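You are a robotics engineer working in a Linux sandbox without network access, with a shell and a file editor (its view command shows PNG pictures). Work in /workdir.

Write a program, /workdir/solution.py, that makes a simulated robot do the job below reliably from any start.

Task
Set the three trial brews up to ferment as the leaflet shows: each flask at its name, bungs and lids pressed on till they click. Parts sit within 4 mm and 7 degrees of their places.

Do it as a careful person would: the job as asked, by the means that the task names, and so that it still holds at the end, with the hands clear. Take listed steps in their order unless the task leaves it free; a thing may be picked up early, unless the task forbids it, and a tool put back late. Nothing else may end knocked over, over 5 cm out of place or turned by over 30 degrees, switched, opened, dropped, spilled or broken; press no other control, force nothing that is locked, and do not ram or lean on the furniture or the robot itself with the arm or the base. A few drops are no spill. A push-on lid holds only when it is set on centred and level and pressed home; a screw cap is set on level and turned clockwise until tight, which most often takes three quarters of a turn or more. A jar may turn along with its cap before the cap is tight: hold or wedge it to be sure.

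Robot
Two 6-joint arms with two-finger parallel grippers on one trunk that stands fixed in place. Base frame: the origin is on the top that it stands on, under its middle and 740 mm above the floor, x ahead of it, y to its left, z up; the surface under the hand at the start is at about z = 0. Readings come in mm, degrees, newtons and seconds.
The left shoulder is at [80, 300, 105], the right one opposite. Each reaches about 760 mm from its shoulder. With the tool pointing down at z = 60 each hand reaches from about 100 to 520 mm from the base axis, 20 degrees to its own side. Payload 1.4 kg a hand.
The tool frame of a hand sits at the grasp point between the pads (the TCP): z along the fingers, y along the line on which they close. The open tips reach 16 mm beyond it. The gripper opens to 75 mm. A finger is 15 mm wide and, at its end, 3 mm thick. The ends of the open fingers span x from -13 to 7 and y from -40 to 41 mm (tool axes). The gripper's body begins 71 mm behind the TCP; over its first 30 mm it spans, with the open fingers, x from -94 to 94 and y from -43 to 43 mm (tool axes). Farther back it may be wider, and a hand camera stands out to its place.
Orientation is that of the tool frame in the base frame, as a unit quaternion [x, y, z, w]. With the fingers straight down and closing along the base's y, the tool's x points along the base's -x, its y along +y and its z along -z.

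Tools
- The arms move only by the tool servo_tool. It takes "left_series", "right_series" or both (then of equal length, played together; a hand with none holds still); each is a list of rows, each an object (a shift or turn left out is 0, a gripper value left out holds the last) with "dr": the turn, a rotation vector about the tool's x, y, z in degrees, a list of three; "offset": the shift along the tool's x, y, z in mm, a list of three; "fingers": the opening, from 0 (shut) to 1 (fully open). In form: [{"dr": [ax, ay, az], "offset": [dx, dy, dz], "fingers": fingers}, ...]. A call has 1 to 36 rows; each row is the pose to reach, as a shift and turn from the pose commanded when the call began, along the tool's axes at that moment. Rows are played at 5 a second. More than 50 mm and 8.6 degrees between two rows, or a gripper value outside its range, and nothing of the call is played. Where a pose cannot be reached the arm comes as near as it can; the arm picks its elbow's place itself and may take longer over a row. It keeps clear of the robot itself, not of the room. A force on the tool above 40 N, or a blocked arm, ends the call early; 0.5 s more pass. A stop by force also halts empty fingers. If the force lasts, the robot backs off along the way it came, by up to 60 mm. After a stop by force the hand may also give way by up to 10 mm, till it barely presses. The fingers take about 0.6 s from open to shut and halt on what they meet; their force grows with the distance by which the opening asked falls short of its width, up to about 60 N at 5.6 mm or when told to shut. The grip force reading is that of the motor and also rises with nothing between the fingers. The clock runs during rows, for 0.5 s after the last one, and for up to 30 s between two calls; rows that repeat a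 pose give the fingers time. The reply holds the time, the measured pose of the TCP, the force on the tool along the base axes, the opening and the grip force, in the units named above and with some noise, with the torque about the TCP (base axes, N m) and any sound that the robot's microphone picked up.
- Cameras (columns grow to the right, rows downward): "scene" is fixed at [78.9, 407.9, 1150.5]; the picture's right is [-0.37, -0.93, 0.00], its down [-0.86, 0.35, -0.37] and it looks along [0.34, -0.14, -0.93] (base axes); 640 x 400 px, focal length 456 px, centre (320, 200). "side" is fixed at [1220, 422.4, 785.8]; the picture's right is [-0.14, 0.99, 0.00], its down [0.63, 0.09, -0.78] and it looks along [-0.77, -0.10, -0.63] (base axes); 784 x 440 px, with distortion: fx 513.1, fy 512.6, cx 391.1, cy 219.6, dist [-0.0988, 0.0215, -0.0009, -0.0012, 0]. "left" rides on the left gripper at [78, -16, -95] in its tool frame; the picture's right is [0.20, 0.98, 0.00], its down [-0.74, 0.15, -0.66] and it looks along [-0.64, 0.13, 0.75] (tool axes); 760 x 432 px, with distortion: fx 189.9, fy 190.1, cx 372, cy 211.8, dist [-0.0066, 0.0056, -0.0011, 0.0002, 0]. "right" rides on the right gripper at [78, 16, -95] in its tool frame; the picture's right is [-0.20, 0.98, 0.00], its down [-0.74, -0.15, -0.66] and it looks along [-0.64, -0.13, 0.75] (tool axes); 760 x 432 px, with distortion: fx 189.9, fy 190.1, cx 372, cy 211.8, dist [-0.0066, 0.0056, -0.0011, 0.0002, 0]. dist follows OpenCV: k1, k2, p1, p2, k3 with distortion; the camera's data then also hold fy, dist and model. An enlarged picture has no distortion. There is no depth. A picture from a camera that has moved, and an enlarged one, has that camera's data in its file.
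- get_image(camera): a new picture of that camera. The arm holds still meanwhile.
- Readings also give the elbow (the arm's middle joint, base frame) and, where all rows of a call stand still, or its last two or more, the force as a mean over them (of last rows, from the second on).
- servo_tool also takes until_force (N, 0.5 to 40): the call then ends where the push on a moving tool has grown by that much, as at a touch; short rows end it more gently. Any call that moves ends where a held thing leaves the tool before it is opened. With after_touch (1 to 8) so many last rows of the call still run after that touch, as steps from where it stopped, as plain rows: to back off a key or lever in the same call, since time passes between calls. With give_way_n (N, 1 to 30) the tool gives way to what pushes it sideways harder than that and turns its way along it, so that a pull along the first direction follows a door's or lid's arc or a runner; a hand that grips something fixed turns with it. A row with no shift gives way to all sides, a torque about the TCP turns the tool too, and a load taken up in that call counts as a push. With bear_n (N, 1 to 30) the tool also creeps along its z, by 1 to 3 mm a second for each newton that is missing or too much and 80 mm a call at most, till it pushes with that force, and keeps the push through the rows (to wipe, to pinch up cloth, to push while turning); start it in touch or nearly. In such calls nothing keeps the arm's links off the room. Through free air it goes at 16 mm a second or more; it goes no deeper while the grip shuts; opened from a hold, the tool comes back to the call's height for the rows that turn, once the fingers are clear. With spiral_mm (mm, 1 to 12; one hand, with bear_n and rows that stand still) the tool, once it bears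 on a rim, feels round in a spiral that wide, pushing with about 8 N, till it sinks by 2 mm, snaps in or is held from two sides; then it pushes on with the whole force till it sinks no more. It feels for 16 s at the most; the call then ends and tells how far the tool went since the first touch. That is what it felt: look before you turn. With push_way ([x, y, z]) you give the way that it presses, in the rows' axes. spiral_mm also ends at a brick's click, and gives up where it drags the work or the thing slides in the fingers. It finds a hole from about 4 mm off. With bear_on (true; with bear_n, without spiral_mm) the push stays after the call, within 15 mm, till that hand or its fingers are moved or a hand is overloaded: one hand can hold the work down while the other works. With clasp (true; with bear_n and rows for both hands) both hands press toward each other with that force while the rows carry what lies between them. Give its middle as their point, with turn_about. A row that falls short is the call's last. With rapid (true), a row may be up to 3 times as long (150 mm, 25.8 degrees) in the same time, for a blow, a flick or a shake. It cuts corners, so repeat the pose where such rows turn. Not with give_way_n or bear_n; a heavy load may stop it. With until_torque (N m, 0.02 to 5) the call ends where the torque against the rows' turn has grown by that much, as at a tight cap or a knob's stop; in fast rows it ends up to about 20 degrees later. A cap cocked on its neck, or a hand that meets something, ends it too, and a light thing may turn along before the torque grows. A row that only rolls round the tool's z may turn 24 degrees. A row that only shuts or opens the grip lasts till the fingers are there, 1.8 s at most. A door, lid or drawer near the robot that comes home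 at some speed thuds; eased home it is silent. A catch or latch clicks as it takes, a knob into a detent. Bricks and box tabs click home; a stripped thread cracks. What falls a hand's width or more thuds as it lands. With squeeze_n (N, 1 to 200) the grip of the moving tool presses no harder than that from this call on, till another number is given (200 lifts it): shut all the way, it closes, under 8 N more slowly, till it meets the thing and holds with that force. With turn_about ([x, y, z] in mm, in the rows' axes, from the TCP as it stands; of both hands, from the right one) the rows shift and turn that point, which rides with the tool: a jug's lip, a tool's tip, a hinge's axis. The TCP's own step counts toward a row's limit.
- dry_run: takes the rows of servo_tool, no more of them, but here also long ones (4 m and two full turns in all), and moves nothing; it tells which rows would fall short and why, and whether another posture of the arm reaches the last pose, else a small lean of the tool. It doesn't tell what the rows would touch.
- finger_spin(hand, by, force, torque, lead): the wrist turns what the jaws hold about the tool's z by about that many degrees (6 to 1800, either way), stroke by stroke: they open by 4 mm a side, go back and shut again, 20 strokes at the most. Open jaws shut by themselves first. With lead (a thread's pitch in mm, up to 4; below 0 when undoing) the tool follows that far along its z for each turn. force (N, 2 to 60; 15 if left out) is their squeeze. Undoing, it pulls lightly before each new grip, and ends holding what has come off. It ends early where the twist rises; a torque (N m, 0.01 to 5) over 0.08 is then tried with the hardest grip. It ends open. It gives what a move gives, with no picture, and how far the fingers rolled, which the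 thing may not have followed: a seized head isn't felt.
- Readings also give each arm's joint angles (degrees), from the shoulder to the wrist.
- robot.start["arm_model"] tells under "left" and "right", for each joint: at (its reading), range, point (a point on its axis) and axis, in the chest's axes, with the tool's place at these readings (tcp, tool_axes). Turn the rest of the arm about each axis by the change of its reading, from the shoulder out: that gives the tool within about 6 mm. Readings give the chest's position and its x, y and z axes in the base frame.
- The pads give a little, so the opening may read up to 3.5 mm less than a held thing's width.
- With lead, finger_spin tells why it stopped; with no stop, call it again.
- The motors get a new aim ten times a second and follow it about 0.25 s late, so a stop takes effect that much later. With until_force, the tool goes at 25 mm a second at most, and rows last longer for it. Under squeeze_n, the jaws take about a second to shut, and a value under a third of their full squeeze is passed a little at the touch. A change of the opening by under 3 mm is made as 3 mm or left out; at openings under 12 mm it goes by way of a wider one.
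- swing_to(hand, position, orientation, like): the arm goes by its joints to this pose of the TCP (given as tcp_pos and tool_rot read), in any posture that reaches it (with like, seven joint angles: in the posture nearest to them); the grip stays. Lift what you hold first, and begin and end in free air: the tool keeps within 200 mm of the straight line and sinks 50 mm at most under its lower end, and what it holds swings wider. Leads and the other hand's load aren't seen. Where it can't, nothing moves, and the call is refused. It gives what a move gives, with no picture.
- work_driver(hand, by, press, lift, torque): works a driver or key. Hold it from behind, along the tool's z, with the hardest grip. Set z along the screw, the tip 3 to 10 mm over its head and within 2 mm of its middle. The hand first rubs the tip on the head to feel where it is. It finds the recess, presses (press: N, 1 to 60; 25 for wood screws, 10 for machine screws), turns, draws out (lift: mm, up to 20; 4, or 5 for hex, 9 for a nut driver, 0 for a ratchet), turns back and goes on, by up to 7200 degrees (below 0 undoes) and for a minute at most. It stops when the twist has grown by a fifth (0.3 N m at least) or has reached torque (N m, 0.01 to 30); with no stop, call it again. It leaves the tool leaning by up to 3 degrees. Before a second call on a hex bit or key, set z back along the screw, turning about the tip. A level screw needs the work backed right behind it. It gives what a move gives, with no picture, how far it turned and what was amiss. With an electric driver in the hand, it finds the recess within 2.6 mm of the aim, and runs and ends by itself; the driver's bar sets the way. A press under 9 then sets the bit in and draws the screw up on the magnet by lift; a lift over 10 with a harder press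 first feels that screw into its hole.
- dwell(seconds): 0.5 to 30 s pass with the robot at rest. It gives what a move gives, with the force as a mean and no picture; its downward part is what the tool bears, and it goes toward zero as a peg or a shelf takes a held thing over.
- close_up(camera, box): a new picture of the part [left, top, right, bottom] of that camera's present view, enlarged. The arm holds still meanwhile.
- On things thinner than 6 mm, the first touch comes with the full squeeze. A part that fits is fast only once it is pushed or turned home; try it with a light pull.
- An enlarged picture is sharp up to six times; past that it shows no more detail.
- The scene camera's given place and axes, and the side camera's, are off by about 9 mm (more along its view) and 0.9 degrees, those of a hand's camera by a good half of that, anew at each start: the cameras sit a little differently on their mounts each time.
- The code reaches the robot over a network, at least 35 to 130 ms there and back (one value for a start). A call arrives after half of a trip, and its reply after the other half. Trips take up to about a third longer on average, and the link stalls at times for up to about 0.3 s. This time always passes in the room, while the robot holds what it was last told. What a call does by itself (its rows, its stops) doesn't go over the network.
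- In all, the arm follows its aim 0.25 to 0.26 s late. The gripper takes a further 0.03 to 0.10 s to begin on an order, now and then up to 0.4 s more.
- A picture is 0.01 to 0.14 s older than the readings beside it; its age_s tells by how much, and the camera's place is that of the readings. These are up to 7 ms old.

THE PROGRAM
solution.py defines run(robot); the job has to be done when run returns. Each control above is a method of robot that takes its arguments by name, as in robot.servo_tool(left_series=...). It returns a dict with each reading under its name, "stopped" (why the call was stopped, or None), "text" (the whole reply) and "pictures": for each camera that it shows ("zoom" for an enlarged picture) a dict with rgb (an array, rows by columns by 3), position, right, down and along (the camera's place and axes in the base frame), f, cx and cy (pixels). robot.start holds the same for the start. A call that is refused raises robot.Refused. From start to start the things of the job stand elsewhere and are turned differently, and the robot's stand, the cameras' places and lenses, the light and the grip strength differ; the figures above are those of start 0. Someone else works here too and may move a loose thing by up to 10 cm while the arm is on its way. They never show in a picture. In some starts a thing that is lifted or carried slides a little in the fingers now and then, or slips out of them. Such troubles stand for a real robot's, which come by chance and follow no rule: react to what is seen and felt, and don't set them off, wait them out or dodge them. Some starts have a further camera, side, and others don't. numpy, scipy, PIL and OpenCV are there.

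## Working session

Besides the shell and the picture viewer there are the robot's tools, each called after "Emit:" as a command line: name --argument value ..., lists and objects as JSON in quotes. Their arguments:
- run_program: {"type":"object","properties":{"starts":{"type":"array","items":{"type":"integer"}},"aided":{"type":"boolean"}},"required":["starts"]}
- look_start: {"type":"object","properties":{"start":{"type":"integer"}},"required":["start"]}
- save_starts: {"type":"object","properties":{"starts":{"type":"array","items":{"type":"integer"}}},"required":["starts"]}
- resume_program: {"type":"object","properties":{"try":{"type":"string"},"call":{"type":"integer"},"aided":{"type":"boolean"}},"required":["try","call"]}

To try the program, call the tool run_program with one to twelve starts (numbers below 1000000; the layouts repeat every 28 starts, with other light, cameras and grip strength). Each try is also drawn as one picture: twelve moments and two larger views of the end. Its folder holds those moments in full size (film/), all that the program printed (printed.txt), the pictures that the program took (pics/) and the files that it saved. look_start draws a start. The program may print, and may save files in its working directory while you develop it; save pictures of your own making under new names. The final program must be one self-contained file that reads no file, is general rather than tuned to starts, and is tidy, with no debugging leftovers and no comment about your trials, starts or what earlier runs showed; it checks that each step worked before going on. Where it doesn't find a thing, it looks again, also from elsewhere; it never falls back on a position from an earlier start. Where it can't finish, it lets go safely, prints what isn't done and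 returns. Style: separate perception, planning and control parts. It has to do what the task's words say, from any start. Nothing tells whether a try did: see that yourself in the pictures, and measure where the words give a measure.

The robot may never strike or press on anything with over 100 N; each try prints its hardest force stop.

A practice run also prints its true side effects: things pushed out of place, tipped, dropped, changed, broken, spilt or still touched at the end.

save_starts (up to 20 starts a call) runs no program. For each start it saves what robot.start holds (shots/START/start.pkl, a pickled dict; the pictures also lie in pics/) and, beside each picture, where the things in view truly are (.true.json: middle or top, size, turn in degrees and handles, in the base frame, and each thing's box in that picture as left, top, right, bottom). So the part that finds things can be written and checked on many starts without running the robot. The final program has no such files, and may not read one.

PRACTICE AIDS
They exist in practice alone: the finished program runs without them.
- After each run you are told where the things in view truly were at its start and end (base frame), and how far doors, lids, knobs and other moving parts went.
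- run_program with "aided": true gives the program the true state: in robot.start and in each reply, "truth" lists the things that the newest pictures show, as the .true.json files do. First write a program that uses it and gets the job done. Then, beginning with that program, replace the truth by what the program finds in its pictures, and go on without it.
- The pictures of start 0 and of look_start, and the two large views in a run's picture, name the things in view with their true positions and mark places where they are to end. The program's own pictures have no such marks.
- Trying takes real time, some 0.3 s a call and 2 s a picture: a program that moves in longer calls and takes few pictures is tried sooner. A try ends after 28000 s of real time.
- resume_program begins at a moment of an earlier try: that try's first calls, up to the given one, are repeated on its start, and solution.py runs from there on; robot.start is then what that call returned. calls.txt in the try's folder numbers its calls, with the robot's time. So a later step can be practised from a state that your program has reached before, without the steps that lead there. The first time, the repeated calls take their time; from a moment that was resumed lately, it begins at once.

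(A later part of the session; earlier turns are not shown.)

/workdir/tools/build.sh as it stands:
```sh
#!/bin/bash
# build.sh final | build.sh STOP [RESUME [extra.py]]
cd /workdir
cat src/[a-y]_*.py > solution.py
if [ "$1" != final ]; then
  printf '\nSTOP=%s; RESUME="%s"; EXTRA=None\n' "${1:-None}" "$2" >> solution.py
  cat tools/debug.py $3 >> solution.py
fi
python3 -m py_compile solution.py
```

```bash
cd /workdir; cat src/k_task.py; cat tools/debug.py; cat tools/sub.py
```

```text
# ======================================================================================
# TASK
# ======================================================================================

AIRLOCKED = ("plum", "cider")
# The leaflet's steps in their order. Each is a list of (kind of thing, brew that it is for), in any order.
LEAFLET = [[(name, name) for name in VESSELS[::-1]],
           [("bung", name) for name in BREWS[::-1]],
           *([(kind, name) for name in AIRLOCKED] for kind in ("cup", "float", "lid")),
           [("tube", "ginger")]]
LOOKOUT = np.array([0, -20, -10, -12, 0, 0]) * DEG
# Bearings of the left and the right arm, counted outwards, for looking past them and with them.
BEARINGS = np.array([(70, -30), (-30, 30), (25, 0), (110, 70)]) * DEG
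PARKED = 70 * DEG


class Job:
    TRIES = 6

    def __init__(self, robot):
        self.link, self.world = Link(robot), World()
        arms = [Arm(self.link, self.world, side) for side in self.world.hands]
        self.eyes = Eyes(self.link, self.world)
        self.finder, self.planner = Finder(self.eyes), Planner(self.world)
        self.handlers = {arm.hand: Handler(arm, self.finder, self.planner) for arm in arms}
        self.placed = {}

    # ---------------------------------------------------------------- finding

    def wake(self):
        """Raises the arms over everything that may stand on the bench, and sets the cameras up."""
        for camera in self.eyes.fixed:
            self.eyes.balance_colours(camera, self.eyes.take(camera))
        for hand, handler in self.handlers.items():
            handler.arm.synchronise()
            handler.arm.open(OPEN)
            handler.arm.back_off(max(225 - hand.home[2], 10) * UP, 0.4)
            handler.arm.follow_postures(np.linspace(hand.posture, LOOKOUT + hand.posture * np.eye(6)[0], 20), 0.6)
            self.eyes.balance_colours(handler.camera, self.eyes.take(handler.camera))
            self.eyes.find_fingers(handler.camera)

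    def lookouts(self):
        """Yields with the arms turned one way after another."""
        for bearings in BEARINGS:
            for handler, bearing in zip(self.handlers.values(), bearings):
                with contextlib.suppress(Failure):
                    handler.park(bearing)
            yield

    def survey(self):
        """Finds all things: from overhead where they show plainly, and else with any camera and in any part."""
        def search(cameras, least_view):
            for camera in cameras:
                if self.finder.missing():
                    self.finder.search(camera, least_view)
            self.world.fence = Fence(self.world)

        search([self.eyes.overhead], 0.8)
        for count, _ in enumerate(self.lookouts(), 1):
            search([self.eyes.overhead], 0.8 - 0.1 * count)
            for handler in self.handlers.values():
                self.eyes.look_round(handler.camera, self.eyes.take(handler.camera))
            if count >= 3 and not self.finder.missing():
                return
        self.finder.doubt_holder()
        for _ in self.lookouts():
            search(self.eyes.cameras.values(), 0.3)
            if not self.finder.missing():
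                return
        raise Failure("not found: " + ", ".join(self.finder.missing()))

    def find(self, thing):
        """Finds a thing that has left its place, along with what it stands on or by itself."""
        for _ in itertools.chain([None], self.lookouts()):
            for camera in self.eyes.cameras.values():
                if thing.parent and self.finder.find_again(thing.root, camera) and self.eyes.look(camera, [thing]):
                    return
                if self.finder.find_again(thing, camera):
                    return
        raise Failure(f"the {thing.kind} can't be found")

    # ---------------------------------------------------------------- placing

    def seat(self, kind, name):
        if kind in VESSELS:
            return well_seat(self.world.one("stand"), name)
        if kind == "bung":
            return bung_seat(self.placed[name, name])
        if kind == "cup":
            return cup_seat(self.placed["bung", name])
        if kind == "tube":
            return TubeSeat(self.placed["bung", name], self.placed["water", "water"])
        return (float_seat if kind == "float" else lid_seat)(self.placed["cup", name])

    def spare(self, kind, name):
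        """The things that can fill a target: the one that is in it but not fast, or else those in no target."""
        spare = [thing for thing in self.world.all(kind) if thing not in self.placed.values()]
        return ([thing for thing in spare if thing.parent is self.seat(kind, name).base]
                or [thing for thing in spare if thing.root.kind != "stand"])

    def choose(self, targets):
        """A target and a transfer to it; else a transfer that brings a thing nearer, and no target."""
        for target in targets:
            transfer = self.planner.direct(self.spare(*target), self.seat(*target))
            if transfer:
                return target, transfer
        for target in targets:
            for thing in self.spare(*target):
                transfer = self.planner.ferry(thing, self.seat(*target))
                if transfer:
                    return None, transfer
        raise Failure(f"no arm can bring the {targets[0][0]} to its place")

    def place(self, targets):
        """Fills one of the targets, or gets nearer to that."""
        target, transfer = self.choose(targets)
        handler = self.handlers[transfer.hand]
        for other in self.handlers.values():
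            if other is not handler:
                other.park(PARKED)
        self.insist(handler, lambda: handler.load or handler.take(transfer.thing, transfer.grip))
        self.insist(handler, lambda: handler.put(transfer.seat))
        if target and handler.clicked:
            self.placed[target] = transfer.thing
        handler.confirm(transfer.thing, transfer.seat)
        if target:
            self.check_float(handler, transfer.thing)
            self.placed[target] = transfer.thing

    def insist(self, handler, action):
        """Does something, and again after a failure as long as the hand keeps its hold."""
        for _ in range(2):
            try:
                return action()
            except Failure as failure:
                if handler.load is None or not handler.has_hold():
                    raise
                self.recover(failure)
        return action()

    def check_float(self, handler, thing):
        """A float is hidden in its cup, but for a look from above."""
        if thing.kind == "float":
            for bearing in BEARINGS[:, 0]:
                with contextlib.suppress(Failure):
                    handler.park(bearing)
                seen = self.eyes.sees_float(self.eyes.overhead, thing.parent)
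                if seen:
                    return
                if seen is not None and self.finder.find_again(thing, self.eyes.overhead):
                    raise Failure("the float has fallen beside its cup")

    def recover(self, failure):
        lost = [failure.thing] if isinstance(failure, Lost) else []
        for handler in self.handlers.values():
            lost.append(handler.notice_drop())
            handler.withdraw()
        for thing in dict.fromkeys(lost):
            if thing is not None and not thing.held:
                self.find(thing)

    def step(self, targets):
        """Does one step of the leaflet."""
        trouble = None
        for _ in range(self.TRIES + len(targets)):
            try:
                if trouble:
                    self.recover(trouble)
                for handler in self.handlers.values():
                    handler.put_aside()
                self.place([target for target in targets if target not in self.placed])
                trouble = None
            except Failure as failure:
                trouble = failure
            if all(target in self.placed for target in targets):
                return
        raise trouble or Failure("too many tries")

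    def work(self):
        if not self.world.things:
            self.wake()
            self.survey()
        for targets in LEAFLET:
            if any(target not in self.placed for target in targets):
                self.step(targets)

    def leave(self):
        """Lets go of what is held, and takes the hands clear."""
        for handler in self.handlers.values():
            for action in (handler.notice_drop, handler.put_aside, handler.put_aside, lambda: handler.park(PARKED)):
                with contextlib.suppress(Failure):
                    action()

    def undone(self):
        return [f"{kind} ({name})" for targets in LEAFLET for kind, name in targets if (kind, name) not in self.placed]


def run(robot):
    job = Job(robot)
    try:
        job.work()
    except Failure as failure:
        print(f"Stopped, because {failure}. Not in place: {', '.join(job.undone())}.")
    finally:
        job.leave()


# ---- development only ----
import pickle, time, traceback, os
np.set_printoptions(precision=1, suppress=True, linewidth=200)
_LOG = open('log.txt', 'w'); _T0 = time.time(); _DEPTH = [0]; _NOTES = []
def log(*a): print(' ' * _DEPTH[0] + ' '.join(str(x) for x in a), file=_LOG, flush=True)
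class Spy:
    def __init__(s, robot): s.r = robot; s.start = robot.start; s.Refused = robot.Refused; s.n = 0; s.t = 0; s.truth = robot.start.get('truth'); s.last = robot.start; s.wait = 0
    def __getattr__(s, name):
        def call(**kw):
            s.n += 1; t = time.time(); r = getattr(s.r, name)(**kw); s.wait += time.time() - t
            if 'time_s' in r: s.t = r['time_s']; s.last = r
            if r.get('truth'): s.truth = r['truth']
            odd = [l for l in r.get('text', '').split('\n') if any(w in l.lower() for w in ('heard', 'short', 'stopped', 'left the'))]
            if odd: log('!!', s.n, odd)
            return r
        return call
def _name(x):
    if isinstance(x, Body): return x.kind
    if isinstance(x, Seat): return 'on ' + (x.base.kind if x.base else 'bench')
    if isinstance(x, (list, tuple)) and x and isinstance(x[0], Body): return '+'.join(b.kind for b in x)
    if isinstance(x, list) and x and isinstance(x[0], tuple): return ' '.join(a + ':' + b[:2] for a, b in x)
    if isinstance(x, (str, int, bool, Exception)): return str(x)
    if isinstance(x, float): return f'{x:.2f}'
    if isinstance(x, Grip): return f'h{np.degrees(x.heading):.0f}/p{np.degrees(tool_angles(x.tool)[1]):.0f}'
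    return ''
def trace(cls, name, after=None):
    f = getattr(cls, name)
    def g(self, *a, **k):
        if after is None: log(f'[{SPY.n} t{SPY.t:.0f}]', name, *([self.hand.side[0].upper()] if cls is Handler else []), *[_name(x) for x in a]); _DEPTH[0] += 1
        try: r = f(self, *a, **k)
        except Failure as e:
            if not hasattr(e, 'logged'): e.logged = 1; log('FAIL', name, e); _NOTES.append(f'{SPY.n} {name}: {str(e)[:70]}')
            raise
        finally:
            if after is None: _DEPTH[0] -= 1
        if after: after(self, r, *a, **k)
        return r
    setattr(cls, name, g)
def _miss(name):
    def f(self, r, goal, *a, **k):
        h = self.hand; log(f'[{SPY.n}]', name, 'miss', h.pose[:3, 3] - goal[:3, 3], 'z', round(h.pose[2, 3], 1))
    return f
trace(Arm, 'glide', _miss('glide')); trace(Arm, 'come_in', _miss('come_in'))
trace(Arm, 'bear', lambda s, r, push, *a, **k: log(f'[{SPY.n}] bear', round(float(push[2]), 1), s.hand.pose[:3, 3], 'F', SPY.last[s.side + '_force']))
trace(Arm, 'shut', lambda s, r, *a: log(f'[{SPY.n}] shut', s.hand.opening, SPY.last[s.side + '_finger_force']))
_Q = []; _MOVES = []; QUIET = False
_play = Arm._play
def play(self, commands, *a, **k):
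    before = self.hand.read.copy(); held = self.world.carried(self.hand); prev = self.hand.command.copy()
    r = _play(self, commands, *a, **k)
    _MOVES.append(dict(n=SPY.n, side=self.side, before=before, read=self.hand.read.copy(), cmds=np.vstack([prev, commands]), push=self.push.copy(), held=held and held.kind, bias=self.bias.copy(), by=traceback.extract_stack()[-2].name))
    return r
Arm._play = play
_sight = Eyes.sight
def sight(self, *a, **k):
    s = _sight(self, *a, **k); _Q.append('-' if s is None else f'{s.quality * 100:.0f}'); return s
Eyes.sight = sight
_LINE = []; _SEAT = [None]
def _tracked(self, ok, camera, picture, body, slack): _LINE.append(f"{body.kind}{'' if ok else ' NO'} {'/'.join(_Q[-2:])}")
trace(Eyes, 'track', _tracked)
_HEAD = [0]
def _hf(seat, b):
    if b.held: _HEAD[0] = tool_angles(b.parent.pose)[0]
    return turn(2, -_HEAD[0]) @ seat.pose[:3, :3]
def _looked(self, r, camera, bodies, slack=None):
    if _LINE:
        b, seat = bodies[-1], _SEAT[0]
        where = (('off', *(seat.offsets(b) @ _hf(seat, b).T), 'tilt', np.degrees(_hf(seat, b) @ (inverse(seat.pose) @ b.pose)[:3, 2])[:2]) if seat is not None and b not in seat.bases else ('at', b.local[:3, 3], 'tilt', round(np.degrees(tilt_of(b.pose)), 1)))
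        log(f'[{SPY.n}]', camera.kind, ', '.join(_LINE), *where, *(['w', b.parent.opening] if b.held else []))
    _LINE.clear()
trace(Eyes, 'look', _looked)
trace(Eyes, 'look_round', lambda s, r, camera, picture: log(f'[{SPY.n}] round', camera.kind, ''.join(b.kind[:2] + ' ' for b in r)))
trace(Eyes, 'find_fingers', lambda s, r, camera: log('fingers', camera.kind, r))
trace(Eyes, 'sees_float', lambda s, r, *a: log('float seen', r))
trace(Finder, '_fit', lambda s, r, camera, picture, kind, pose, *a: log(f'[{SPY.n}] fit', kind, pose[:2, 3].round(), None if r is None else (round(float(r.quality), 2), r.count)))
trace(Finder, 'search', lambda s, r, *a: log('missing', s.missing()))
trace(Finder, 'strayed', lambda s, r, camera, picture: r and log('strayed', camera.kind, [(b.kind, b.pose[:2, 3].round()) for b in r]))
trace(Finder, 'find_again', lambda s, r, thing, camera: log('again', camera.kind, thing.kind, r, thing.pose[:2, 3]))
def _true(thing): return [(t['name'][-5:], [int(v) for v in t['centre']], int(t['yaw']), t['tilt']) for t in SPY.truth or [] if np.linalg.norm(np.array(t['centre'][:2]) - thing.pose[:2, 3]) < 45]
_put = Handler.put
def put(self, seat):
    _SEAT[0] = seat; thing = self.load
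    try: return _put(self, seat)
    finally:
        _SEAT[0] = None
        if SPY.truth: log('true', _true(thing))
Handler.put = put
trace(Planner, 'leaving', lambda s, r, hand, thing, seat: thing.held and log('leaving', round(r.score.max(), 2), _name(r.best(thing))))
trace(Job, 'choose', lambda s, r, *a: log('chose', r[0], round(r[1].score, 2), r[1].thing.pose[:2, 3]))
for _n in ('park', 'take', 'put', '_lower', '_fasten', '_let_go', 'confirm'): trace(Handler, _n)
for _n in ('survey', 'place', 'recover', 'find'): trace(Job, _n)
class _P(pickle.Pickler):
    def persistent_id(s, o):
        if o is SPY: return 'robot'
        for k, v in SHAPES.items():
            if o is v: return 'shape:' + k
        if isinstance(o, type) and globals().get(o.__name__) is o: return 'class:' + o.__name__
        if isinstance(o, np.ndarray) and o.ndim == 3 and o.shape[0] > 100: return 'none'
class _U(pickle.Unpickler):
    def persistent_load(s, p): return SPY if p == 'robot' else None if p == 'none' else SHAPES[p[6:]] if p[:6] == 'shape:' else globals()[p[6:]]
_JOB = []
def _save(self, r, *a):
    with open(f'ck_{SPY.n}.pkl', 'wb') as f: _P(f).dump(self)
    log(f'== checkpoint {SPY.n} placed {len(self.placed)} real {time.time() - _T0:.0f} wait {SPY.wait:.0f}'); _JOB[:] = [self]
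    if STOP is not None and len(self.placed) >= STOP: Job.leave = lambda s: None; raise SystemExit
_KIND = {'flask stand':'stand','cider flask':'cider','plum wine flask':'plum','ginger beer flask':'ginger','catch jar':'water','airlock cup':'cup','airlock float':'float','bored bung':'bung','airlock lid':'lid','airlock holder':'holder','blow-off tube':'tube','leaflet':'leaflet'}
def _surveyed(self, r):
    T = SPY.get_image(camera='scene').get('truth') or []; out = []
    for t in T + [t for t in SPY.start.get('truth') or [] if t['name'] not in [u['name'] for u in T]]:
        k = _KIND[t['name']]; B = self.world.all(k)
        if not B: continue
        e = [apply(b.pose, b.shape.middle)[:2] - t['centre'][:2] for b in B]; i = np.argmin(np.linalg.norm(e, axis=1))
        out.append((k, e[i], (np.degrees(yaw_of(B[i].pose)) - t['yaw'] + 90) % 180 - 90))
    if out:
        m = np.median([e for _, e, _ in out], axis=0); print('survey', SPY.n, 'shift', m.round(), [(k, (e - m).round().tolist(), round(y)) for k, e, y in out if np.linalg.norm(e - m) > 12 or k == 'leaflet'])
trace(Job, 'survey', _surveyed); trace(Job, 'survey', _save); trace(Job, 'place', _save)
def _verdict():
    T = SPY.get_image(camera='scene')['truth']; of = lambda n: [t for t in T if n in t['name']]
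    st = of('stand')[0]; S = inverse(upright((*st['centre'][:2], 0), st['yaw'] * DEG)); out = []
    def rel(t, x, z): return ','.join(f'{v:.0f}' for v in apply(S, t['centre']) - (x, 6, z)).replace('-0', '0') + (f'/t{t["tilt"]}' if t['tilt'] else '')
    for v, n, z in (('cider', 'cider', 85.5), ('plum', 'plum', 85.5), ('ginger', 'ginger', 85.5), ('water', 'jar', 65.5)):
        x = WELLS[v][0]; out.append(v[:2].upper() + ' ' + ' '.join(rel(t, x, z) for t in of(n)))
        for k, z in (('bung', 161), ('cup', 195), ('lid', 235)):
            out += [k[0] + rel(t, x, z) for t in of(k) if np.hypot(*(apply(S, t['centre'])[:2] - (x, 6))) < 20]
    return ' '.join(out) + ' TUBE ' + ' '.join(rel(t, 108.7, 142) for t in of('tube'))
_run = run
def run(robot):
    global SPY
    SPY = Spy(robot)
    try:
        if RESUME:
            SPY.n = int(RESUME.split('_')[-1][:-4]); job = _U(open(RESUME, 'rb')).load()
            for H in job.handlers.values(): H.clicks = job.link.clicks; job.world.__dict__.setdefault('berth', 0.)
            (EXTRA or Job.work)(job); job.leave()
        else: _run(SPY)
    except SystemExit: pass
    except Exception: log(''.join(l for l in traceback.format_exc().splitlines(True) if ', in g' not in l and '^^' not in l and 'r = f(' not in l)); print(traceback.format_exc().strip().split('\n')[-1])
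    if SPY.truth:
        try: print(_verdict())
        except Exception as e: print('no verdict', repr(e))
    if _JOB and _JOB[0].placed:
        J = _JOB[0]; print('own', ' '.join(f"{n[:2]} {','.join(f'{v:.1f}' for v in (J.placed[n, n].local[:2, 3] - WELLS[n][:2]))}" for n in VESSELS if (n, n) in J.placed))
    pickle.dump(_MOVES, open('moves.pkl', 'wb'))
    print(f'placed {len(_JOB[0].placed) if _JOB else 0} calls {SPY.n} sim {SPY.t:.0f} real {time.time() - _T0:.0f} wait {SPY.wait:.0f}', _NOTES[:8])
def sub(f,a,b):
    f='/workdir/'+f; s=open(f).read(); assert s.count(a)==1,(f,a,s.count(a)); open(f,'w').write(s.replace(a,b))
```

```bash
cd /workdir; cat src/g_plan.py src/h_grips.py
```

```text
# ======================================================================================
# PLANNING: clearance
# ======================================================================================

class Fence:
    """The area that the arms keep over: where things and robot stood at first, and some way round,
    but not behind the leaflet, where there may be a wall."""

    def __init__(self, world):
        feet = [hull.corners for hand in world.hands.values() for hull in foot_hulls(hand.kinematics)]
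        things = [apply(thing.pose, thing.shape.corners) for thing in world.things]
        points = np.vstack(feet + things + [hand.home for hand in world.hands.values()])
        self.lines = lines = ConvexHull(points[:, :2]).equations
        allowance = 250.0
        if world.all("leaflet") and world.all("stand"):
            across = world.one("leaflet").pose[:2, 1]
            back = across * np.sign(across @ (world.one("leaflet").pose[:2, 3] - world.one("stand").pose[:2, 3]))
            allowance = np.where(lines[:, :2] @ back > 0.85, 25.0, allowance)
        self.normals, self.offsets = lines[:, :2], lines[:, 2] - allowance

    def on_bench(self, points):
        """Whether there is surely bench under each point."""
        return (points[:, :2] @ self.lines[:, :2].T + self.lines[:, 2]).max(1) < -30

    def gaps(self, balls):
        return -((balls[..., :2] @ self.normals.T + self.offsets).max(-1) + balls[..., 3]).max(-1)


class Clearance:
    """How near an arm comes to everything else, for batches of tool poses."""

    FAR = 40.0
    FINGER_SKIN = [(s, hull.skin(14)) for s, hull in FINGER_HULLS]
    BODY_SKIN = GRIPPER_BODY.skin(28)

    def __init__(self, world, hand, opening, places=None, close=(), load=None, alone=False):
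        """places: poses that some things are to be taken at (None: gone); close: things that the
        fingertips, like the table, may come up to; load: points of a held thing in tool axes;
        alone: whether the other arm will have made way."""
        self.hand, self.fence, self.berth, places = hand, world.fence, world.berth, places or {}
        fingers = np.concatenate([points + (0, s * opening / 2, 0) for s, points in self.FINGER_SKIN])
        points = np.concatenate([fingers, self.BODY_SKIN] + ([] if load is None else [load]))
        self.tool = np.concatenate([np.c_[points, np.zeros(len(points))], camera_balls(hand.kinematics)])
        count = len(self.tool) + len(LINK_BALLS)
        self.sparse = np.r_[0:len(self.tool) - 6:6, len(self.tool) - 6:count]
        self.tips = np.zeros(count, bool)
        self.tips[:len(fingers)] = bool(close) & (fingers[:, 2] > -45)
        whole, tool_only = np.ones(count, bool), np.arange(count) < len(self.tool)
        self.things, self.guarded = [(hull, whole) for hull in MAST], [(hull, whole) for hull in MAST]
        for thing in world.things:
            pose = places.get(thing, thing.pose)
            if pose is not None and (thing in places or thing.parent is not hand):
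                self.things += [(hull.moved(pose), ~(self.tips & (thing in close))) for hull in thing.shape.hulls]
        other = next(other for other in world.hands.values() if other is not hand)
        kept_out = whole.copy()
        kept_out[:len(points)] = False
        kept_out[:len(fingers)] = (fingers[:, 0] > -26) & (np.abs(fingers[:, 2] + 33) < 34)
        for owner, exposed in ((hand, tool_only), (other, whole)):
            self.things += [(hull, exposed) for hull in foot_hulls(owner.kinematics)]
            self.guarded += [(hull, exposed & kept_out) for hull in keep_out(owner.kinematics)]
        self.other_links = link_balls(other.kinematics, other.read)[None, :1 if alone else None]
        if not alone:
            tool = Hull(np.concatenate([fingers, self.BODY_SKIN, camera_balls(other.kinematics)[:, :3]]))
            self.things.append((tool.moved(other.pose), whole))
            self.guarded.append((tool.moved(other.kinematics.forward(other.read)), whole))

    def _balls(self, poses, links):
        tool = self.tool[:, :3] @ poses[:, :3, :3].transpose(0, 2, 1) + poses[:, None, :3, 3]
        tool = np.concatenate([tool, np.broadcast_to(self.tool[:, 3:], tool.shape[:2] + (1,))], -1)
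        return np.concatenate([tool, links], 1)

    def true_gaps(self, postures):
        """The least gap to things, bench and fence."""
        balls = self._balls(self.hand.misplacement @ self.hand.kinematics.forward(postures), self.hand.balls(postures))
        gaps = [self._hull_gaps(balls, self.things), (balls[:, ~self.tips, 2] - balls[:, ~self.tips, 3]).min(1)]
        return np.min(gaps + ([self.fence.gaps(balls[:, self.sparse])] if self.fence else []), axis=0)

    def guarded_gaps(self, postures):
        """The least gap to what the robot itself keeps clear of; it goes by its readings."""
        kinematics, readings = self.hand.kinematics, postures - self.hand.errors[0]
        links = link_balls(kinematics, readings)
        balls = self._balls(kinematics.forward(readings), links)
        return np.min([self._hull_gaps(balls, self.guarded),
                       self._ball_gaps(balls[:, self.sparse[:-len(LINK_BALLS)]], links[:, :5]) - 10,
                       self._ball_gaps(balls[:, self.sparse], self.other_links) - 30], axis=0) - self.berth

    def _hull_gaps(self, balls, obstacles):
        centres, radii = np.ascontiguousarray(balls.transpose(2, 0, 1)[:3]), balls[0, :, 3]
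        lows, highs = centres - radii - self.FAR, centres + radii + self.FAR
        lowest, highest, gaps = lows.min(2), highs.max(2), np.full(len(balls), self.FAR)
        for hull, exposed in obstacles:
            low, high = hull.corners.min(0)[:, None], hull.corners.max(0)[:, None]
            poses = np.flatnonzero(((lowest < high) & (highest > low)).all(0))
            near = ((lows[:, poses] < high[..., None]) & (highs[:, poses] > low[..., None])).all(0) & exposed
            rows, columns = np.nonzero(near)
            np.minimum.at(gaps, poses[rows], hull.distance(balls[poses[rows], columns, :3]) - radii[columns])
        return gaps

    @staticmethod
    def _ball_gaps(some, others):
        apart = np.linalg.norm(some[:, :, None, :3] - others[:, None, :, :3], axis=-1)
        return (apart - some[:, :, None, 3] - others[:, None, :, 3]).min((1, 2))

    def judge(self, poses, push=0.0):
        """The gap and the joints' room at each pose; both are below 0 where it can't be reached.

        push: a downward force for which the motors must be able to aim ahead.
        """
        postures = self.hand.posture_for(poses)
        gaps, room = np.full(len(poses), -1.0), self.hand.room(postures)
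        reached = np.flatnonzero(room > 0)
        for batch in (reached[k:k + 200] for k in range(0, len(reached), 200)):
            gaps[batch] = np.minimum(self.true_gaps(postures[batch]), self.guarded_gaps(postures[batch]))
            if push:
                aims = np.array([q + self.hand.kinematics.lag_for(q, -push * UP) for q in postures[batch]])
                room[batch] = np.minimum(room[batch], self.hand.room(aims) + 2 * DEG)
                gaps[batch] = np.minimum(gaps[batch], self.guarded_gaps(aims))
        return gaps, room


# ======================================================================================
# PLANNING: ways through the air
# ======================================================================================

class Router:
    """Finds a way for a tool that stays about as level as it is at the way's ends.

    A stance is (bearing, radius, height, heading less bearing, pitch, bank), seen from the arm's foot.
    """

    SCALE = np.array([400.0, 1, 1, 220, 220, 220])
    GAP = 22.0

    def __init__(self, clearance, rng, sway):
        """sway: how far the pitch may stray on the way."""
        self.clearance, self.rng, self.sway = clearance, rng, sway
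        self.foot = clearance.hand.kinematics.base

    def stance(self, pose):
        x, y, z = pose[:3, 3] - self.foot
        bearing, (heading, pitch, bank) = np.arctan2(y, x), tool_angles(pose)
        return np.array([bearing, np.hypot(x, y), z, wrap(heading - bearing), pitch, bank])

    def poses(self, stances):
        bearing, radius, height, swing, pitch, bank = stances.T
        positions = np.c_[radius * np.cos(bearing), radius * np.sin(bearing), height] + self.foot
        return frame(positions, tool_rotation(bearing + swing, pitch, bank))

    def line(self, start, end, step):
        count = int(np.linalg.norm((end - start) * self.SCALE) / step) + 1
        return start + np.linspace(0, 1, count + 1)[:, None] * (end - start)

    def free(self, stances):
        """Near the way's ends, no more gap and room are asked for than the ends have."""
        gaps, room = self.clearance.judge(self.poses(stances))
        away = np.linalg.norm((stances[:, None] - self.ends) * self.SCALE, axis=-1)
        wanted_gap = np.minimum((self.end_gaps - 1.5 + 0.15 * away).min(1), self.gap)
        wanted_room = np.minimum((self.end_room - DEG + 0.02 * DEG * away).min(1), 3 * DEG)
        return (gaps >= wanted_gap) & (room >= wanted_room)

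    def passable(self, start, end):
        return self.free(self.line(start, end, 14)).all()

    def way(self, start, end):
        """The corners of a free way between two poses, as stances."""
        self.ends = np.array([self.stance(start), self.stance(end)])
        self.end_gaps, self.end_room = self.clearance.judge(self.poses(self.ends))
        for self.gap, count in ((self.GAP, 300), (self.GAP, 900), (0.5 * self.GAP, 1200)):
            if self.passable(*self.ends):
                return self.ends
            corners = self._search(np.vstack([self.ends, self._samples(count)]))
            if corners is not None:
                return self._straighten(corners)
        raise Failure("there is no free way for the arm")

    def _samples(self, count):
        share = np.clip(self.rng.uniform(-0.35, 1.35, (3 * count, 1)), 0, 1)
        scatter = self.rng.standard_normal((3 * count, 6)) * self.rng.uniform(0.1, 1, (3 * count, 1))
        stances = self.ends[0] + share * (self.ends[1] - self.ends[0]) + scatter * (0.35, 130, 0, 0.4, 0.35, 0)
        stances[:, 2] += np.abs(scatter[:, 2]) * 170
        stances[:, 4] = np.clip(stances[:, 4], self.ends[:, 4].min() - self.sway, self.ends[:, 4].max() + self.sway)
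        stances = stances[self.clearance.hand.room(self.clearance.hand.posture_for(self.poses(stances))) > 0][:count]
        return stances[self.free(stances)]

    def _search(self, nodes):
        """The shortest and lowest way over a graph whose edges are tested only when they are wanted."""
        scaled = nodes * self.SCALE
        lengths = np.linalg.norm(scaled[:, None] - scaled, axis=-1)
        linked = lengths <= np.sort(lengths, axis=1)[:, [min(14, len(nodes) - 1)]]
        linked[:2] |= lengths[:2] < 200
        costs = lengths * (1 + (nodes[:, None, 2] + nodes[:, 2]) / 600) * (linked | linked.T)
        passed = set()
        for _ in range(250):
            before = dijkstra(costs, indices=1, return_predecessors=True)[1]
            if before[0] < 0:
                return None
            route = [0]
            while route[-1] != 1:
                route.append(before[route[-1]])
            for a, b in itertools.pairwise(route):
                if (a, b) not in passed and not self.passable(nodes[a], nodes[b]):
                    costs[a, b] = costs[b, a] = 0
                    break
                passed.add((a, b))
            else:
                return nodes[route]
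        return None

    def _straighten(self, corners):
        kept = [0]
        while kept[-1] < len(corners) - 1:
            kept.append(next(k for k in range(len(corners) - 1, kept[-1], -1)
                             if k == kept[-1] + 1 or self.passable(corners[kept[-1]], corners[k])))
        return corners[kept]


# ======================================================================================
# PLANNING: where things go, and how they are gripped on the way there
# ======================================================================================

HEADINGS = np.arange(48) * 7.5 * DEG


class Hold:
    """How a round thing is held. Its tools are poses in the thing's axes; those of a row differ only
    by a turn about the thing's axis, so the thing can be taken with one and left with another."""

    def __init__(self, point, depths, pitches, width, squeeze, weight=0.0):
        """point: the place on the thing that is gripped; depths: how far it may lie beyond the TCP, the best
        first; pitches: the least and the most lean of the tool in degrees; squeeze and weight: in N."""
        self.point, self.depths, self.pitches = np.array(point), depths, range(pitches[0], pitches[1] + 1, 5)
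        self.width, self.opening, self.squeeze, self.weight = width, min(width + 26, OPEN), squeeze, weight

    def tools(self):
        rotations = tool_rotation(HEADINGS, np.array(self.pitches)[:, None] * DEG)
        return np.concatenate([frame(self.point - depth * rotations[..., 2], rotations) for depth in self.depths])

    def shallowness(self, tools):
        return np.maximum(np.linalg.norm(tools[..., :3, 3] - self.point, axis=-1) - self.depths[0], 0)

    def tools_like(self, tool):
        return upright((0, 0, 0), HEADINGS)[None] @ tool


class TubeHold(Hold):
    """The tube is held across its level part, where it can't swing round."""

    def tools(self):
        angles = itertools.product((0, 180), self.pitches, range(-75, 76, 5))
        rotations = tool_rotation(*(np.array(list(angles)).T * DEG))
        return frame(self.point - self.depths[0] * rotations[..., 2], rotations)[:, None]

    def tools_like(self, tool):
        return tool[None, None]


HOLDS = {
    **{name: Hold(143 * UP, (0, 5, 10), (15, 100), 36, 50, weight=5.6) for name in BREWS},
    "water": Hold(108 * UP, (0, 6), (15, 100), 52, 40, weight=2.0),
    "bung": Hold(30.5 * UP, (6,), (-40, 75), 38, 45),
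    "cup": Hold(62 * UP, (0,), (15, 100), 34, 20),
    "float": Hold(28 * UP, (6,), (-40, 75), 21, 20),
    "lid": Hold(14.5 * UP, (6,), (-40, 75), 42.6, 35),
    "tube": TubeHold((TUBE_SPAN / 2, 0, 161), (4,), (-15, 60), 9.6, 35),
}


class Seat:
    """A place for a thing, in the axes of its base (None is the bench). Heights count from that place."""

    def __init__(self, base, position, yaw=0.0, mouth=0.0, rest=0.0, press=0.0, sure=0.0, play=3.0, leeway=0.0, shove=0.0):
        """mouth: the height at which the thing begins to go in; rest: the height down to which it is carried;
        press: about the force in N at which it clicks; sure: the share of that from which a thing that looks
        to be down truly is; play: how far it can sit off centre; leeway: how much worse than well it may be
        aimed; shove: how far along x it is pushed once it is in."""
        self.base, self.local = base, upright(position, yaw)
        self.bases = [base] if base else []
        self.tips = np.zeros((1, 3))          # the points of the thing that have to meet an opening
        self.mouth, self.rest, self.press, self.sure = mouth, rest, press, sure
        self.play, self.leeway, self.shove = play, leeway, shove
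        self.inside = mouth - 3.0
        self.drop = 0.0 if press else rest
        self.hover = mouth + (18.0 if base else 30.0)

    @property
    def pose(self):
        return self.local if self.base is None else self.base.pose @ self.local

    def aimed(self, shift):
        """The same seat, moved by a shift in the base's axes."""
        seat = copy.copy(self)
        seat.local = shifted(self.local, shift if self.base is None else shift @ self.base.pose[:3, :3])
        return seat

    def course(self, height):
        """Where the thing is carried at a height."""
        return np.array([np.interp(height, (3, 11), (self.shove, 0)), 0, height])

    def offsets(self, thing):
        """Where the thing's tips are, counted from where they are to be."""
        return apply(inverse(self.pose) @ thing.pose, self.tips) - self.tips

    def height(self, thing):
        return self.offsets(thing)[0, 2]

    def holds(self, thing):
        """Whether the thing sits here, as nearly as a camera can tell."""
        x, y, z = self.offsets(thing)[0]
        return np.hypot(x, y) < self.play + 3.5 and abs(z) < 3 and tilt_of(thing.pose) < 6 * DEG


class TubeSeat(Seat):
    """The tube's long leg goes into the jar's lid, and then its short leg into a bung."""

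    COLLAR = np.array([TUBE_SPAN, 0, 116])

    def __init__(self, bung, jar):
        super().__init__(bung, (0, 0, bung.shape.height), mouth=64, play=0.5, leeway=0.9)
        self.jar, self.bases, self.inside = jar, [bung, jar], 17.0
        self.tips = np.array([(TUBE_SPAN, 0, 96), (0, 0, 0)])

    @property
    def pose(self):
        mouth = super().pose[:3, 3]
        x, y, _ = mouth - apply(self.jar.pose, self.jar.shape.height * UP)
        return upright(mouth, np.arctan2(y, x)) @ frame(-self.COLLAR)

    def course(self, height):
        hole = apply(inverse(self.pose) @ self.jar.pose, self.jar.shape.height * UP)
        return np.array([np.interp(height, (28, 50), (0, 0.7 * hole[0])), 0, height])


def well_seat(stand, name):
    """The tube hangs straightest with its two vessels as far apart as their wells allow."""
    return Seat(stand, WELLS[name], mouth=STAND_TOP - WELLS[name][2], play=2.0, leeway=0.4,
                shove={"water": 3.0, "ginger": -2.0}.get(name, 0))


def bung_seat(flask):
    return Seat(flask, (0, 0, 139), mouth=16, rest=12, press=28, play=0.5, leeway=0.1)


def cup_seat(bung):
    return Seat(bung, (0, 0, 6), mouth=22, play=0.4, leeway=0.5)


def float_seat(cup):
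    return Seat(cup, FLOAT_SEAT, mouth=49, rest=37, leeway=0.6)


def lid_seat(cup):
    return Seat(cup, (0, 0, 76), mouth=8, rest=1, press=21, sure=1.1, play=0.5, leeway=0.2)


def bench_seat(position):
    return Seat(None, position, play=10, leeway=3)


def holder_seat(holder):
    """From up here a thing can be taken with the hand leaning farther, which makes the arm reach farther."""
    return Seat(holder, (-40, 0, 32), play=10, leeway=2)


def present_seat(thing):
    """Where a thing stands now: on the bench, or as deep in something as its kind goes."""
    if thing.parent is None:
        return bench_seat(thing.local[:3, 3])
    return Seat(thing.parent, thing.local[:3, 3], yaw_of(thing.local), mouth=65 if thing.kind == "tube" else 22,
                leeway=0.4)


class Grip:
    """A pose of the tool in a thing's axes, its heading in the base's, and the shift from there to free air."""

    def __init__(self, thing, tool, heading, away):
        self.thing, self.tool, self.heading, self.away = thing, tool, heading, away

    def at(self, place, twist=0.0):
        """The tool's pose with the thing at some place. How a round thing is turned doesn't count."""
        tool = inverse(self.thing.local) if self.thing.held else self.tool
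        turned = 0 if self.thing.kind == "tube" else self.heading + twist - tool_angles(place @ tool)[0]
        return place @ upright((0, 0, 0), turned) @ tool

    def over(self, seat, height, twist=0.0):
        return self.at(seat.pose @ frame(seat.course(height)), twist)


class GripTable:
    """Grips of one hand on a thing at some pose, scored from 0 to 1; below 0 where they can't be had."""

    LEAST_GAP, LEAST_ROOM = 5.0, 2.5 * DEG

    def __init__(self, world, hand, thing, tools, pose, rise, close=(), push=0.0):
        """rise: how far the thing must go straight up from there; close: what the fingertips may come up
        to; push: the force with which the thing is pressed down."""
        hold, poses = HOLDS[thing.kind], pose @ tools
        heading, pitch, bank = tool_angles(poses)
        self.tools, self.heading, self.pitch = tools, heading, pitch
        x, y, _ = pose[:3, 3] - hand.kinematics.base
        standing = Clearance(world, hand, hold.opening, {thing: pose}, (thing, *close), alone=True)
        lifted = Clearance(world, hand, hold.width, {thing: None}, close, alone=True)
        facing = np.abs(wrap(heading - np.arctan2(y, x))) < 135 * DEG
        merit = self._merit(lifted, shifted(poses, (rise + 6) * UP), facing)
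        merit = np.minimum(merit, self._merit(standing, poses, merit >= 0, push))
        plane = turn(2, heading) @ turn(0, bank)
        aways = np.array([-46 * poses[..., :3, 2], plane @ (-5, 0, 45), plane @ (-55, 0, 8)])
        merits = np.array([self._merit(standing, shifted(poses, away), merit >= 0) - 0.02 * k
                           for k, away in enumerate(aways[:1] if thing.kind == "tube" else aways)])
        self.away = np.take_along_axis(aways, merits.argmax(0)[None, ..., None], 0)[0]
        merit = np.minimum(merit, merits.max(0))
        swing, roll = np.abs(np.nan_to_num(hand.posture_for(poses)[..., 4:])).transpose(2, 0, 1)
        lean = np.copysign(np.arccos(np.clip(-poses[..., 2, 2], -1, 1)), pitch)
        strain = 0.17 * swing + 0.11 * roll + 0.35 * np.abs(lean - 35 * DEG) + 0.07 * hold.shallowness(tools)
        self.score = np.where(merit >= 0, (0.2 + 0.8 * merit) * np.exp(-strain), -1)

    def _merit(self, clearance, poses, wanted, push=0.0):
        merit = np.full(wanted.shape, -1.0)
        gaps, room = clearance.judge(poses[wanted], push)
        merit[wanted] = np.minimum(np.minimum((gaps - self.LEAST_GAP) / 15, (room - self.LEAST_ROOM) / (7 * DEG)), 1)
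        return merit

    def best(self, thing, row=0, steps=0):
        """The best grip of a row, or the one that is so many steps round from it."""
        index = row, (self.score[row].argmax() + steps) % self.score.shape[1]
        return Grip(thing, self.tools[index], self.heading[index], self.away[index])

    def nearest(self, thing, tool):
        """The grip of the first row that is most like a pose of the tool."""
        column = np.abs(wrap(self.heading[0] - tool_angles(tool)[0])).argmin()
        return self.best(thing, steps=column - self.score[0].argmax())

    def sweep(self, thing):
        """Grips that turn a held thing from the best one through a quarter turn, as far as there is room."""
        free = np.roll(self.score[0], -self.score[0].argmax()) >= 0
        left, right = (np.argmin(np.r_[side[:9], False]) // 3 for side in (free[1:], free[:0:-1]))
        left = min(left, max(1, 3 - right))
        steps = [*range(left + 1), *range(left - 1, -min(right, 3 - left) - 1, -1)]
        return [self.best(thing, steps=3 * step) for step in steps]


class Transfer:
    """The best grip for one hand to take a thing, such that it can also set it on a seat."""

    def __init__(self, hand, thing, seat, taking, leaving):
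        self.hand, self.thing, self.seat = hand, thing, seat
        worse, better = np.sort([taking.score.max(1), leaving.score.max(1)], axis=0)
        scores = worse + 0.2 * worse.clip(0) * better
        self.score, self.grip = scores.max(), taking.best(thing, scores.argmax())


class Planner:
    """Chooses hands and grips, and resting places for a change of grip."""

    GOOD = 0.35
    REACH = 380.0          # from an arm's foot to where it works best

    def __init__(self, world):
        self.world = world

    def taking(self, hand, thing, seat=None):
        pose, seat = (thing.pose, present_seat(thing)) if seat is None else (seat.pose, seat)
        return GripTable(self.world, hand, thing, HOLDS[thing.kind].tools(), pose, seat.hover, seat.bases)

    def leaving(self, hand, thing, seat):
        hold = HOLDS[thing.kind]
        tools = hold.tools_like(inverse(thing.local)) if thing.parent is hand else hold.tools()
        table = GripTable(self.world, hand, thing, tools, shifted(seat.pose, seat.drop * UP), seat.hover - seat.drop,
                          seat.bases[:1], seat.press)
        if seat.mouth and thing.kind != "tube" and not thing.held:
            table.score[table.pitch < 12 * DEG] = -1          # the thing would hide its opening from the camera
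        return table

    def direct(self, things, seat):
        """The best transfer of any of these like things to a seat; None if there is none."""
        transfers = []
        for hand in self.world.hands.values():
            leaving = self.leaving(hand, things[0], seat)
            if leaving.score.max() >= 0:
                transfers += [Transfer(hand, thing, seat, self.taking(hand, thing), leaving) for thing in things]
            if any(transfer.score > self.GOOD for transfer in transfers):
                break
        return max((t for t in transfers if t.score >= 0), key=lambda transfer: transfer.score, default=None)

    def bench_seats(self, thing, hands):
        """Free places on the bench for a thing, those first that suit these hands best."""
        if thing.kind in ("cup", "tube"):
            return []
        spots = np.array(list(itertools.product(range(100, 750, 45), range(-450, 750, 45), [2.0])))
        hulls = MAST + [hull for hand in self.world.hands.values() for hull in keep_out(hand.kinematics)]
        hulls += [hull for other in self.world.things if not other.held for hull in other.hulls()]
        gaps = np.min([hull.distance(spots) for hull in hulls], axis=0) - np.abs(thing.shape.corners[:, :2]).max()
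        strain = np.max([np.abs(np.linalg.norm(spots - hand.kinematics.base, axis=1) - self.REACH)
                         for hand in hands], axis=0) + 2 * np.maximum(70 - gaps, 0)
        free = self.world.fence.on_bench(spots) & (gaps > 25)
        return [bench_seat((*spots[k, :2], 0)) for k in np.argsort(strain) if free[k]]

    def ferry(self, thing, seat):
        """The best transfer to a resting place from which the thing can go on to its seat."""
        hands, best, best_score = self.world.hands.values(), None, 0.0
        takings = {hand: self.taking(hand, thing) for hand in hands}
        leavings = {hand: self.leaving(hand, thing, seat) for hand in hands}
        for giver, taker in itertools.product(hands, hands):
            if takings[giver].score.max() < 0 or leavings[taker].score.max() < 0:
                continue
            raised = [holder_seat(self.world.one("holder"))] * (thing.kind in ("float", "lid") and not thing.parent)
            for via in self.bench_seats(thing, (giver, taker))[:12] + raised:
                first = Transfer(giver, thing, via, takings[giver], self.leaving(giver, thing, via))
                if first.score > best_score:
                    second = Transfer(taker, thing, seat, self.taking(taker, thing, via), leavings[taker])
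                    if min(first.score, second.score) > best_score:
                        best, best_score = first, min(first.score, second.score)
                if best_score > self.GOOD:
                    return best
        return best
```

```bash
cd /workdir; tools/build.sh 4; cat tools/dev.py; sed -n 1,75p src/c_edges.py; ls shots | tr '\n' ' '; grep -n "fit" runs/050_start1/log.txt | grep -E "cider|plum|ginger" | head -30
```

```text
import sys,json,pickle,glob,time
exec(''.join(open(f).read() for f in sorted(glob.glob('/workdir/src/[a-y]_*.py'))))
np.set_printoptions(precision=2,suppress=True,linewidth=180)
def load(path):
    d=json.load(open(path[:-4]+'.json')); d['rgb']=cv2.imread(path)[:,:,::-1].copy(); return d
def draw(pic,items,scale=1,img=None):
    if img is None: img=cv2.resize(np.clip(pic.rgb,0,255).astype(np.uint8),None,fx=scale,fy=scale,interpolation=cv2.INTER_CUBIC)
    for shape,pose,col in items:
        if getattr(shape,'pieces',1):
            o=shape.outline(inverse(pose)[:3,3]); P=apply(pose,o.points[o.seen])
        else: P=apply(pose,shape.corners)
        P=P[pic.contains(P)]
        for u in (pic.project(P)+.5)*scale-.5: cv2.circle(img,(int(u[0]*16),int(u[1]*16)),16 if getattr(shape,'pieces',1) else 64,col,-1,cv2.LINE_AA,4)
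    return img
def grid(imgs,cols,path,w=None):
    if w: imgs=[cv2.resize(i,(w,int(i.shape[0]*w/i.shape[1])),interpolation=cv2.INTER_AREA) for i in imgs]
    H=max(i.shape[0] for i in imgs);W=max(i.shape[1] for i in imgs);rows=(len(imgs)+cols-1)//cols
    s=np.zeros((H*rows,W*cols,3),np.uint8)
    for k,i in enumerate(imgs): s[k//cols*H:k//cols*H+i.shape[0],k%cols*W:k%cols*W+i.shape[1]]=i
    cv2.imwrite(path,s[:,:,::-1])
KIND={'flask stand':'stand','cider flask':'cider','plum wine flask':'plum','ginger beer flask':'ginger','catch jar':'water','airlock cup':'cup','airlock float':'float','bored bung':'bung','airlock lid':'lid','airlock holder':'holder','blow-off tube':'tube','leaflet':'leaflet'}
def true_bodies(s):
    sys.path.insert(0,'/workdir/tools'); from truth import things
    out=[]
    for t in things(s):
        k=KIND[t['name']]; y=t['yaw']*DEG; p=np.array([*t['centre'][:2],t['foot_top_z'][0]])
        if k=='tube': y+=np.pi; p=p-46.3*np.array([np.cos(y),np.sin(y),0])
        out.append((k,upright(p,y)))
    return out
class _U(pickle.Unpickler):
    def persistent_load(s, p): return None if p in ('robot','none') else SHAPES[p[6:]] if p[:6] == 'shape:' else globals()[p[6:]]
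def checkpoint(path): return _U(open(path,'rb')).load()
def picture_at(run, job, side='left', which=-1):
    cam=job.eyes.cameras[side]; want=(cam.parent.kinematics.forward(cam.parent.read)@cam.mount)[:3,3]
    fs=[f for f in sorted(glob.glob(run+'/pics/*zoom.json')) if np.linalg.norm(json.load(open(f))['position']-want)<.4]
    return Picture(load(fs[which][:-5]+'.png'),cam.balance), fs
def pic_of(run,n,job,side='left'):
    """the first close-up of the hand camera after move n"""
    k=Kinematics(side); cam=job.eyes.cameras[side]; m=[m for m in pickle.load(open(f'{run}/moves.pkl','rb')) if m['n']<=n and m['side']==side][-1]
    J={f:json.load(open(f))['position'] for f in sorted(glob.glob(f'{run}/pics/*zoom.json'))}; want=(k.forward(m['read'])@cam.mount)[:3,3]
    f=min(J,key=lambda f:np.linalg.norm(J[f]-want)); return Picture(load(f[:-5]+'.png'),cam.balance),m,f
# ======================================================================================
# PERCEPTION: fitting a shape's edges to a picture
# ======================================================================================

class Picture:
    """A picture with its lens. Its pose is the one that the robot reports."""

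    def __init__(self, data, balance=np.ones(3)):
        self.rgb = np.asarray(data["rgb"], np.float32) * np.float32(balance)
        self.size = np.array(self.rgb.shape[1::-1])
        self.focal = np.array([data["f"], data.get("fy", data["f"])], float)
        self.centre = np.array([data["cx"], data["cy"]], float) - 0.5
        self.distortion = data.get("dist")
        axes = np.array([data["right"], data["down"], data["along"]], float).T
        self.pose = frame(data["position"], Rotation.from_matrix(axes).as_matrix())

    def project(self, points):
        """Pixels of points given in the camera's axes."""
        depth = np.maximum(points[..., 2], 1.0)
        x, y = np.clip(points[..., 0] / depth, -4, 4), np.clip(points[..., 1] / depth, -4, 4)
        if self.distortion is not None:
            k1, k2, p1, p2, k3 = self.distortion
            r = np.minimum(x * x + y * y, 6.0)
            gain = 1 + r * (k1 + r * (k2 + r * k3))
            x, y = (x * gain + 2 * p1 * x * y + p2 * (r + 2 * x * x),
                    y * gain + 2 * p2 * x * y + p1 * (r + 2 * y * y))
        return np.stack([x, y], -1) * self.focal + self.centre

    def contains(self, points, border=3):
        pixels = self.project(points)
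        return (points[..., 2] > 15) & (pixels > border).all(-1) & (pixels < self.size - 1 - border).all(-1)

    def colours(self, pixels, image=None):
        flat = np.float32(pixels).reshape(-1, pixels.shape[-2], 2)
        image = self.rgb if image is None else image
        rows = [cv2.remap(image, flat[i:i + 30000], None, cv2.INTER_LINEAR, borderMode=cv2.BORDER_REPLICATE)
                for i in range(0, len(flat), 30000)]
        return np.concatenate(rows).reshape(pixels.shape[:-1] + image.shape[2:])


def chroma(rgb):
    red, green, blue = rgb[..., 0], rgb[..., 1], rgb[..., 2]
    return np.stack([red - green, (red + green) / 2 - blue], -1) / (red + green + blue + 20)[..., None]


MATERIAL_CHROMA = chroma(np.array([m[0] for m in MATERIALS.values()], float))
MATERIAL_SPREAD, MATERIAL_PALE = np.array([m[1:] for m in MATERIALS.values()]).T


def likeness(rgb, material):
    """From 0 to 1: how well colours suit a material, in any brightness."""
    hue, want = chroma(rgb), MATERIAL_CHROMA[material]
    share = (hue * want).sum(-1) / ((want * want).sum(-1) + 1e-9)
    miss = hue - np.clip(share, MATERIAL_PALE[material], 1.5)[..., None] * want
    return 1 / (1 + ((miss * miss).sum(-1) / MATERIAL_SPREAD[material] ** 2) ** 2)


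class Profiles:
    """The edges that a picture has across each sample of an outline, and how the pose moves them."""

    def __init__(self, picture, outline, pose, spread, widest):
        """pose: the thing in the camera's axes; spread: a root of that pose's covariance."""
        points = apply(pose, outline.points)
        pixels = picture.project(points)
        slopes = np.stack([picture.project(points + 0.05 * axis) - pixels for axis in pose[:3, :3].T], -1) / 0.05
        tangents = unit(np.einsum("nij,nj->ni", slopes, outline.tangents))
        normals = tangents[:, ::-1] * (-1, 1)
        normals *= np.where(np.einsum("ni,nij,nj->n", normals, slopes, outline.inward) < 0, -1, 1)[:, None]
        shifts = np.einsum("ni,nij->nj", normals, slopes)
        self.pixels, self.normals = pixels, normals
        self.jacobian = np.c_[shifts, np.cross(outline.points, shifts)]
        self.scale = np.median(np.linalg.norm(slopes, 2, axis=(1, 2)))       # pixels per mm
        self.sigma = np.linalg.norm(self.jacobian @ spread, axis=1)
        self.reach = int(np.clip(3.3 * np.percentile(self.sigma, 85) + 5, 6, widest))
        self.grain = float(np.clip(0.22 * self.scale, 0.7, 1.6))
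0 1 10 11 12 13 14 15 16 17 18 19 2 20 21 22 23 24 25 26 27 3 4 5 6 7 8 9 24: [32] fit plum [193. 373.] (0.15, 188)
25: [33] fit plum [311. 729.] (0.76, 199)
26: [34] fit cider [ 284. -353.] (0.08, 230)
27: [35] fit cider [ 184. -375.] (0.07, 226)
28: [36] fit cider [ 341. -357.] (0.05, 144)
29: [37] fit cider [ 549. -347.] (0.09, 234)
30: [38] fit ginger [127. 627.] (0.73, 181)
42: [46] fit cider [ 561. -362.] (0.09, 234)
43: [47] fit cider [ 139. -394.] (0.06, 162)
65: [57] fit cider [ 262. -369.] (0.07, 225)
66: [58] fit cider [ 173. -391.] (0.08, 223)
67: [59] fit cider [ 554. -364.] (0.09, 230)
68: [60] fit cider [ 345. -369.] (0.07, 228)
74: [66] fit cider [ 270. -369.] (0.08, 230)
75: [67] fit cider [ 193. -370.] (0.07, 216)
76: [68] fit cider [ 554. -362.] (0.07, 233)
77: [69] fit cider [ 324. -369.] (0.06, 165)
83: [75] fit cider [ 268. -368.] (0.08, 226)
84: [76] fit cider [ 172. -392.] (0.08, 181)
85: [77] fit cider [ 553. -363.] (0.09, 233)
86: [78] fit cider [ 325. -387.] (0.06, 231)
92: [84] fit cider [ 222. -398.] (0.08, 150)
93: [85] fit cider [ 552. -362.] (0.08, 234)
94: [86] fit cider [ 268. -363.] (0.07, 85)
95: [87] fit cider [ 142. -395.] (0.09, 164)
98: [90] fit cider [-105.  876.] (0.14, 269)
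99: [91] fit cider [-105.  826.] (0.1, 268)
100: [92] fit cider [-116.  728.] (0.09, 268)
102: [94] fit cider [ -71. -290.] (0.07, 203)
103: [95] fit cider [ 187. -285.] (0.07, 248)
```

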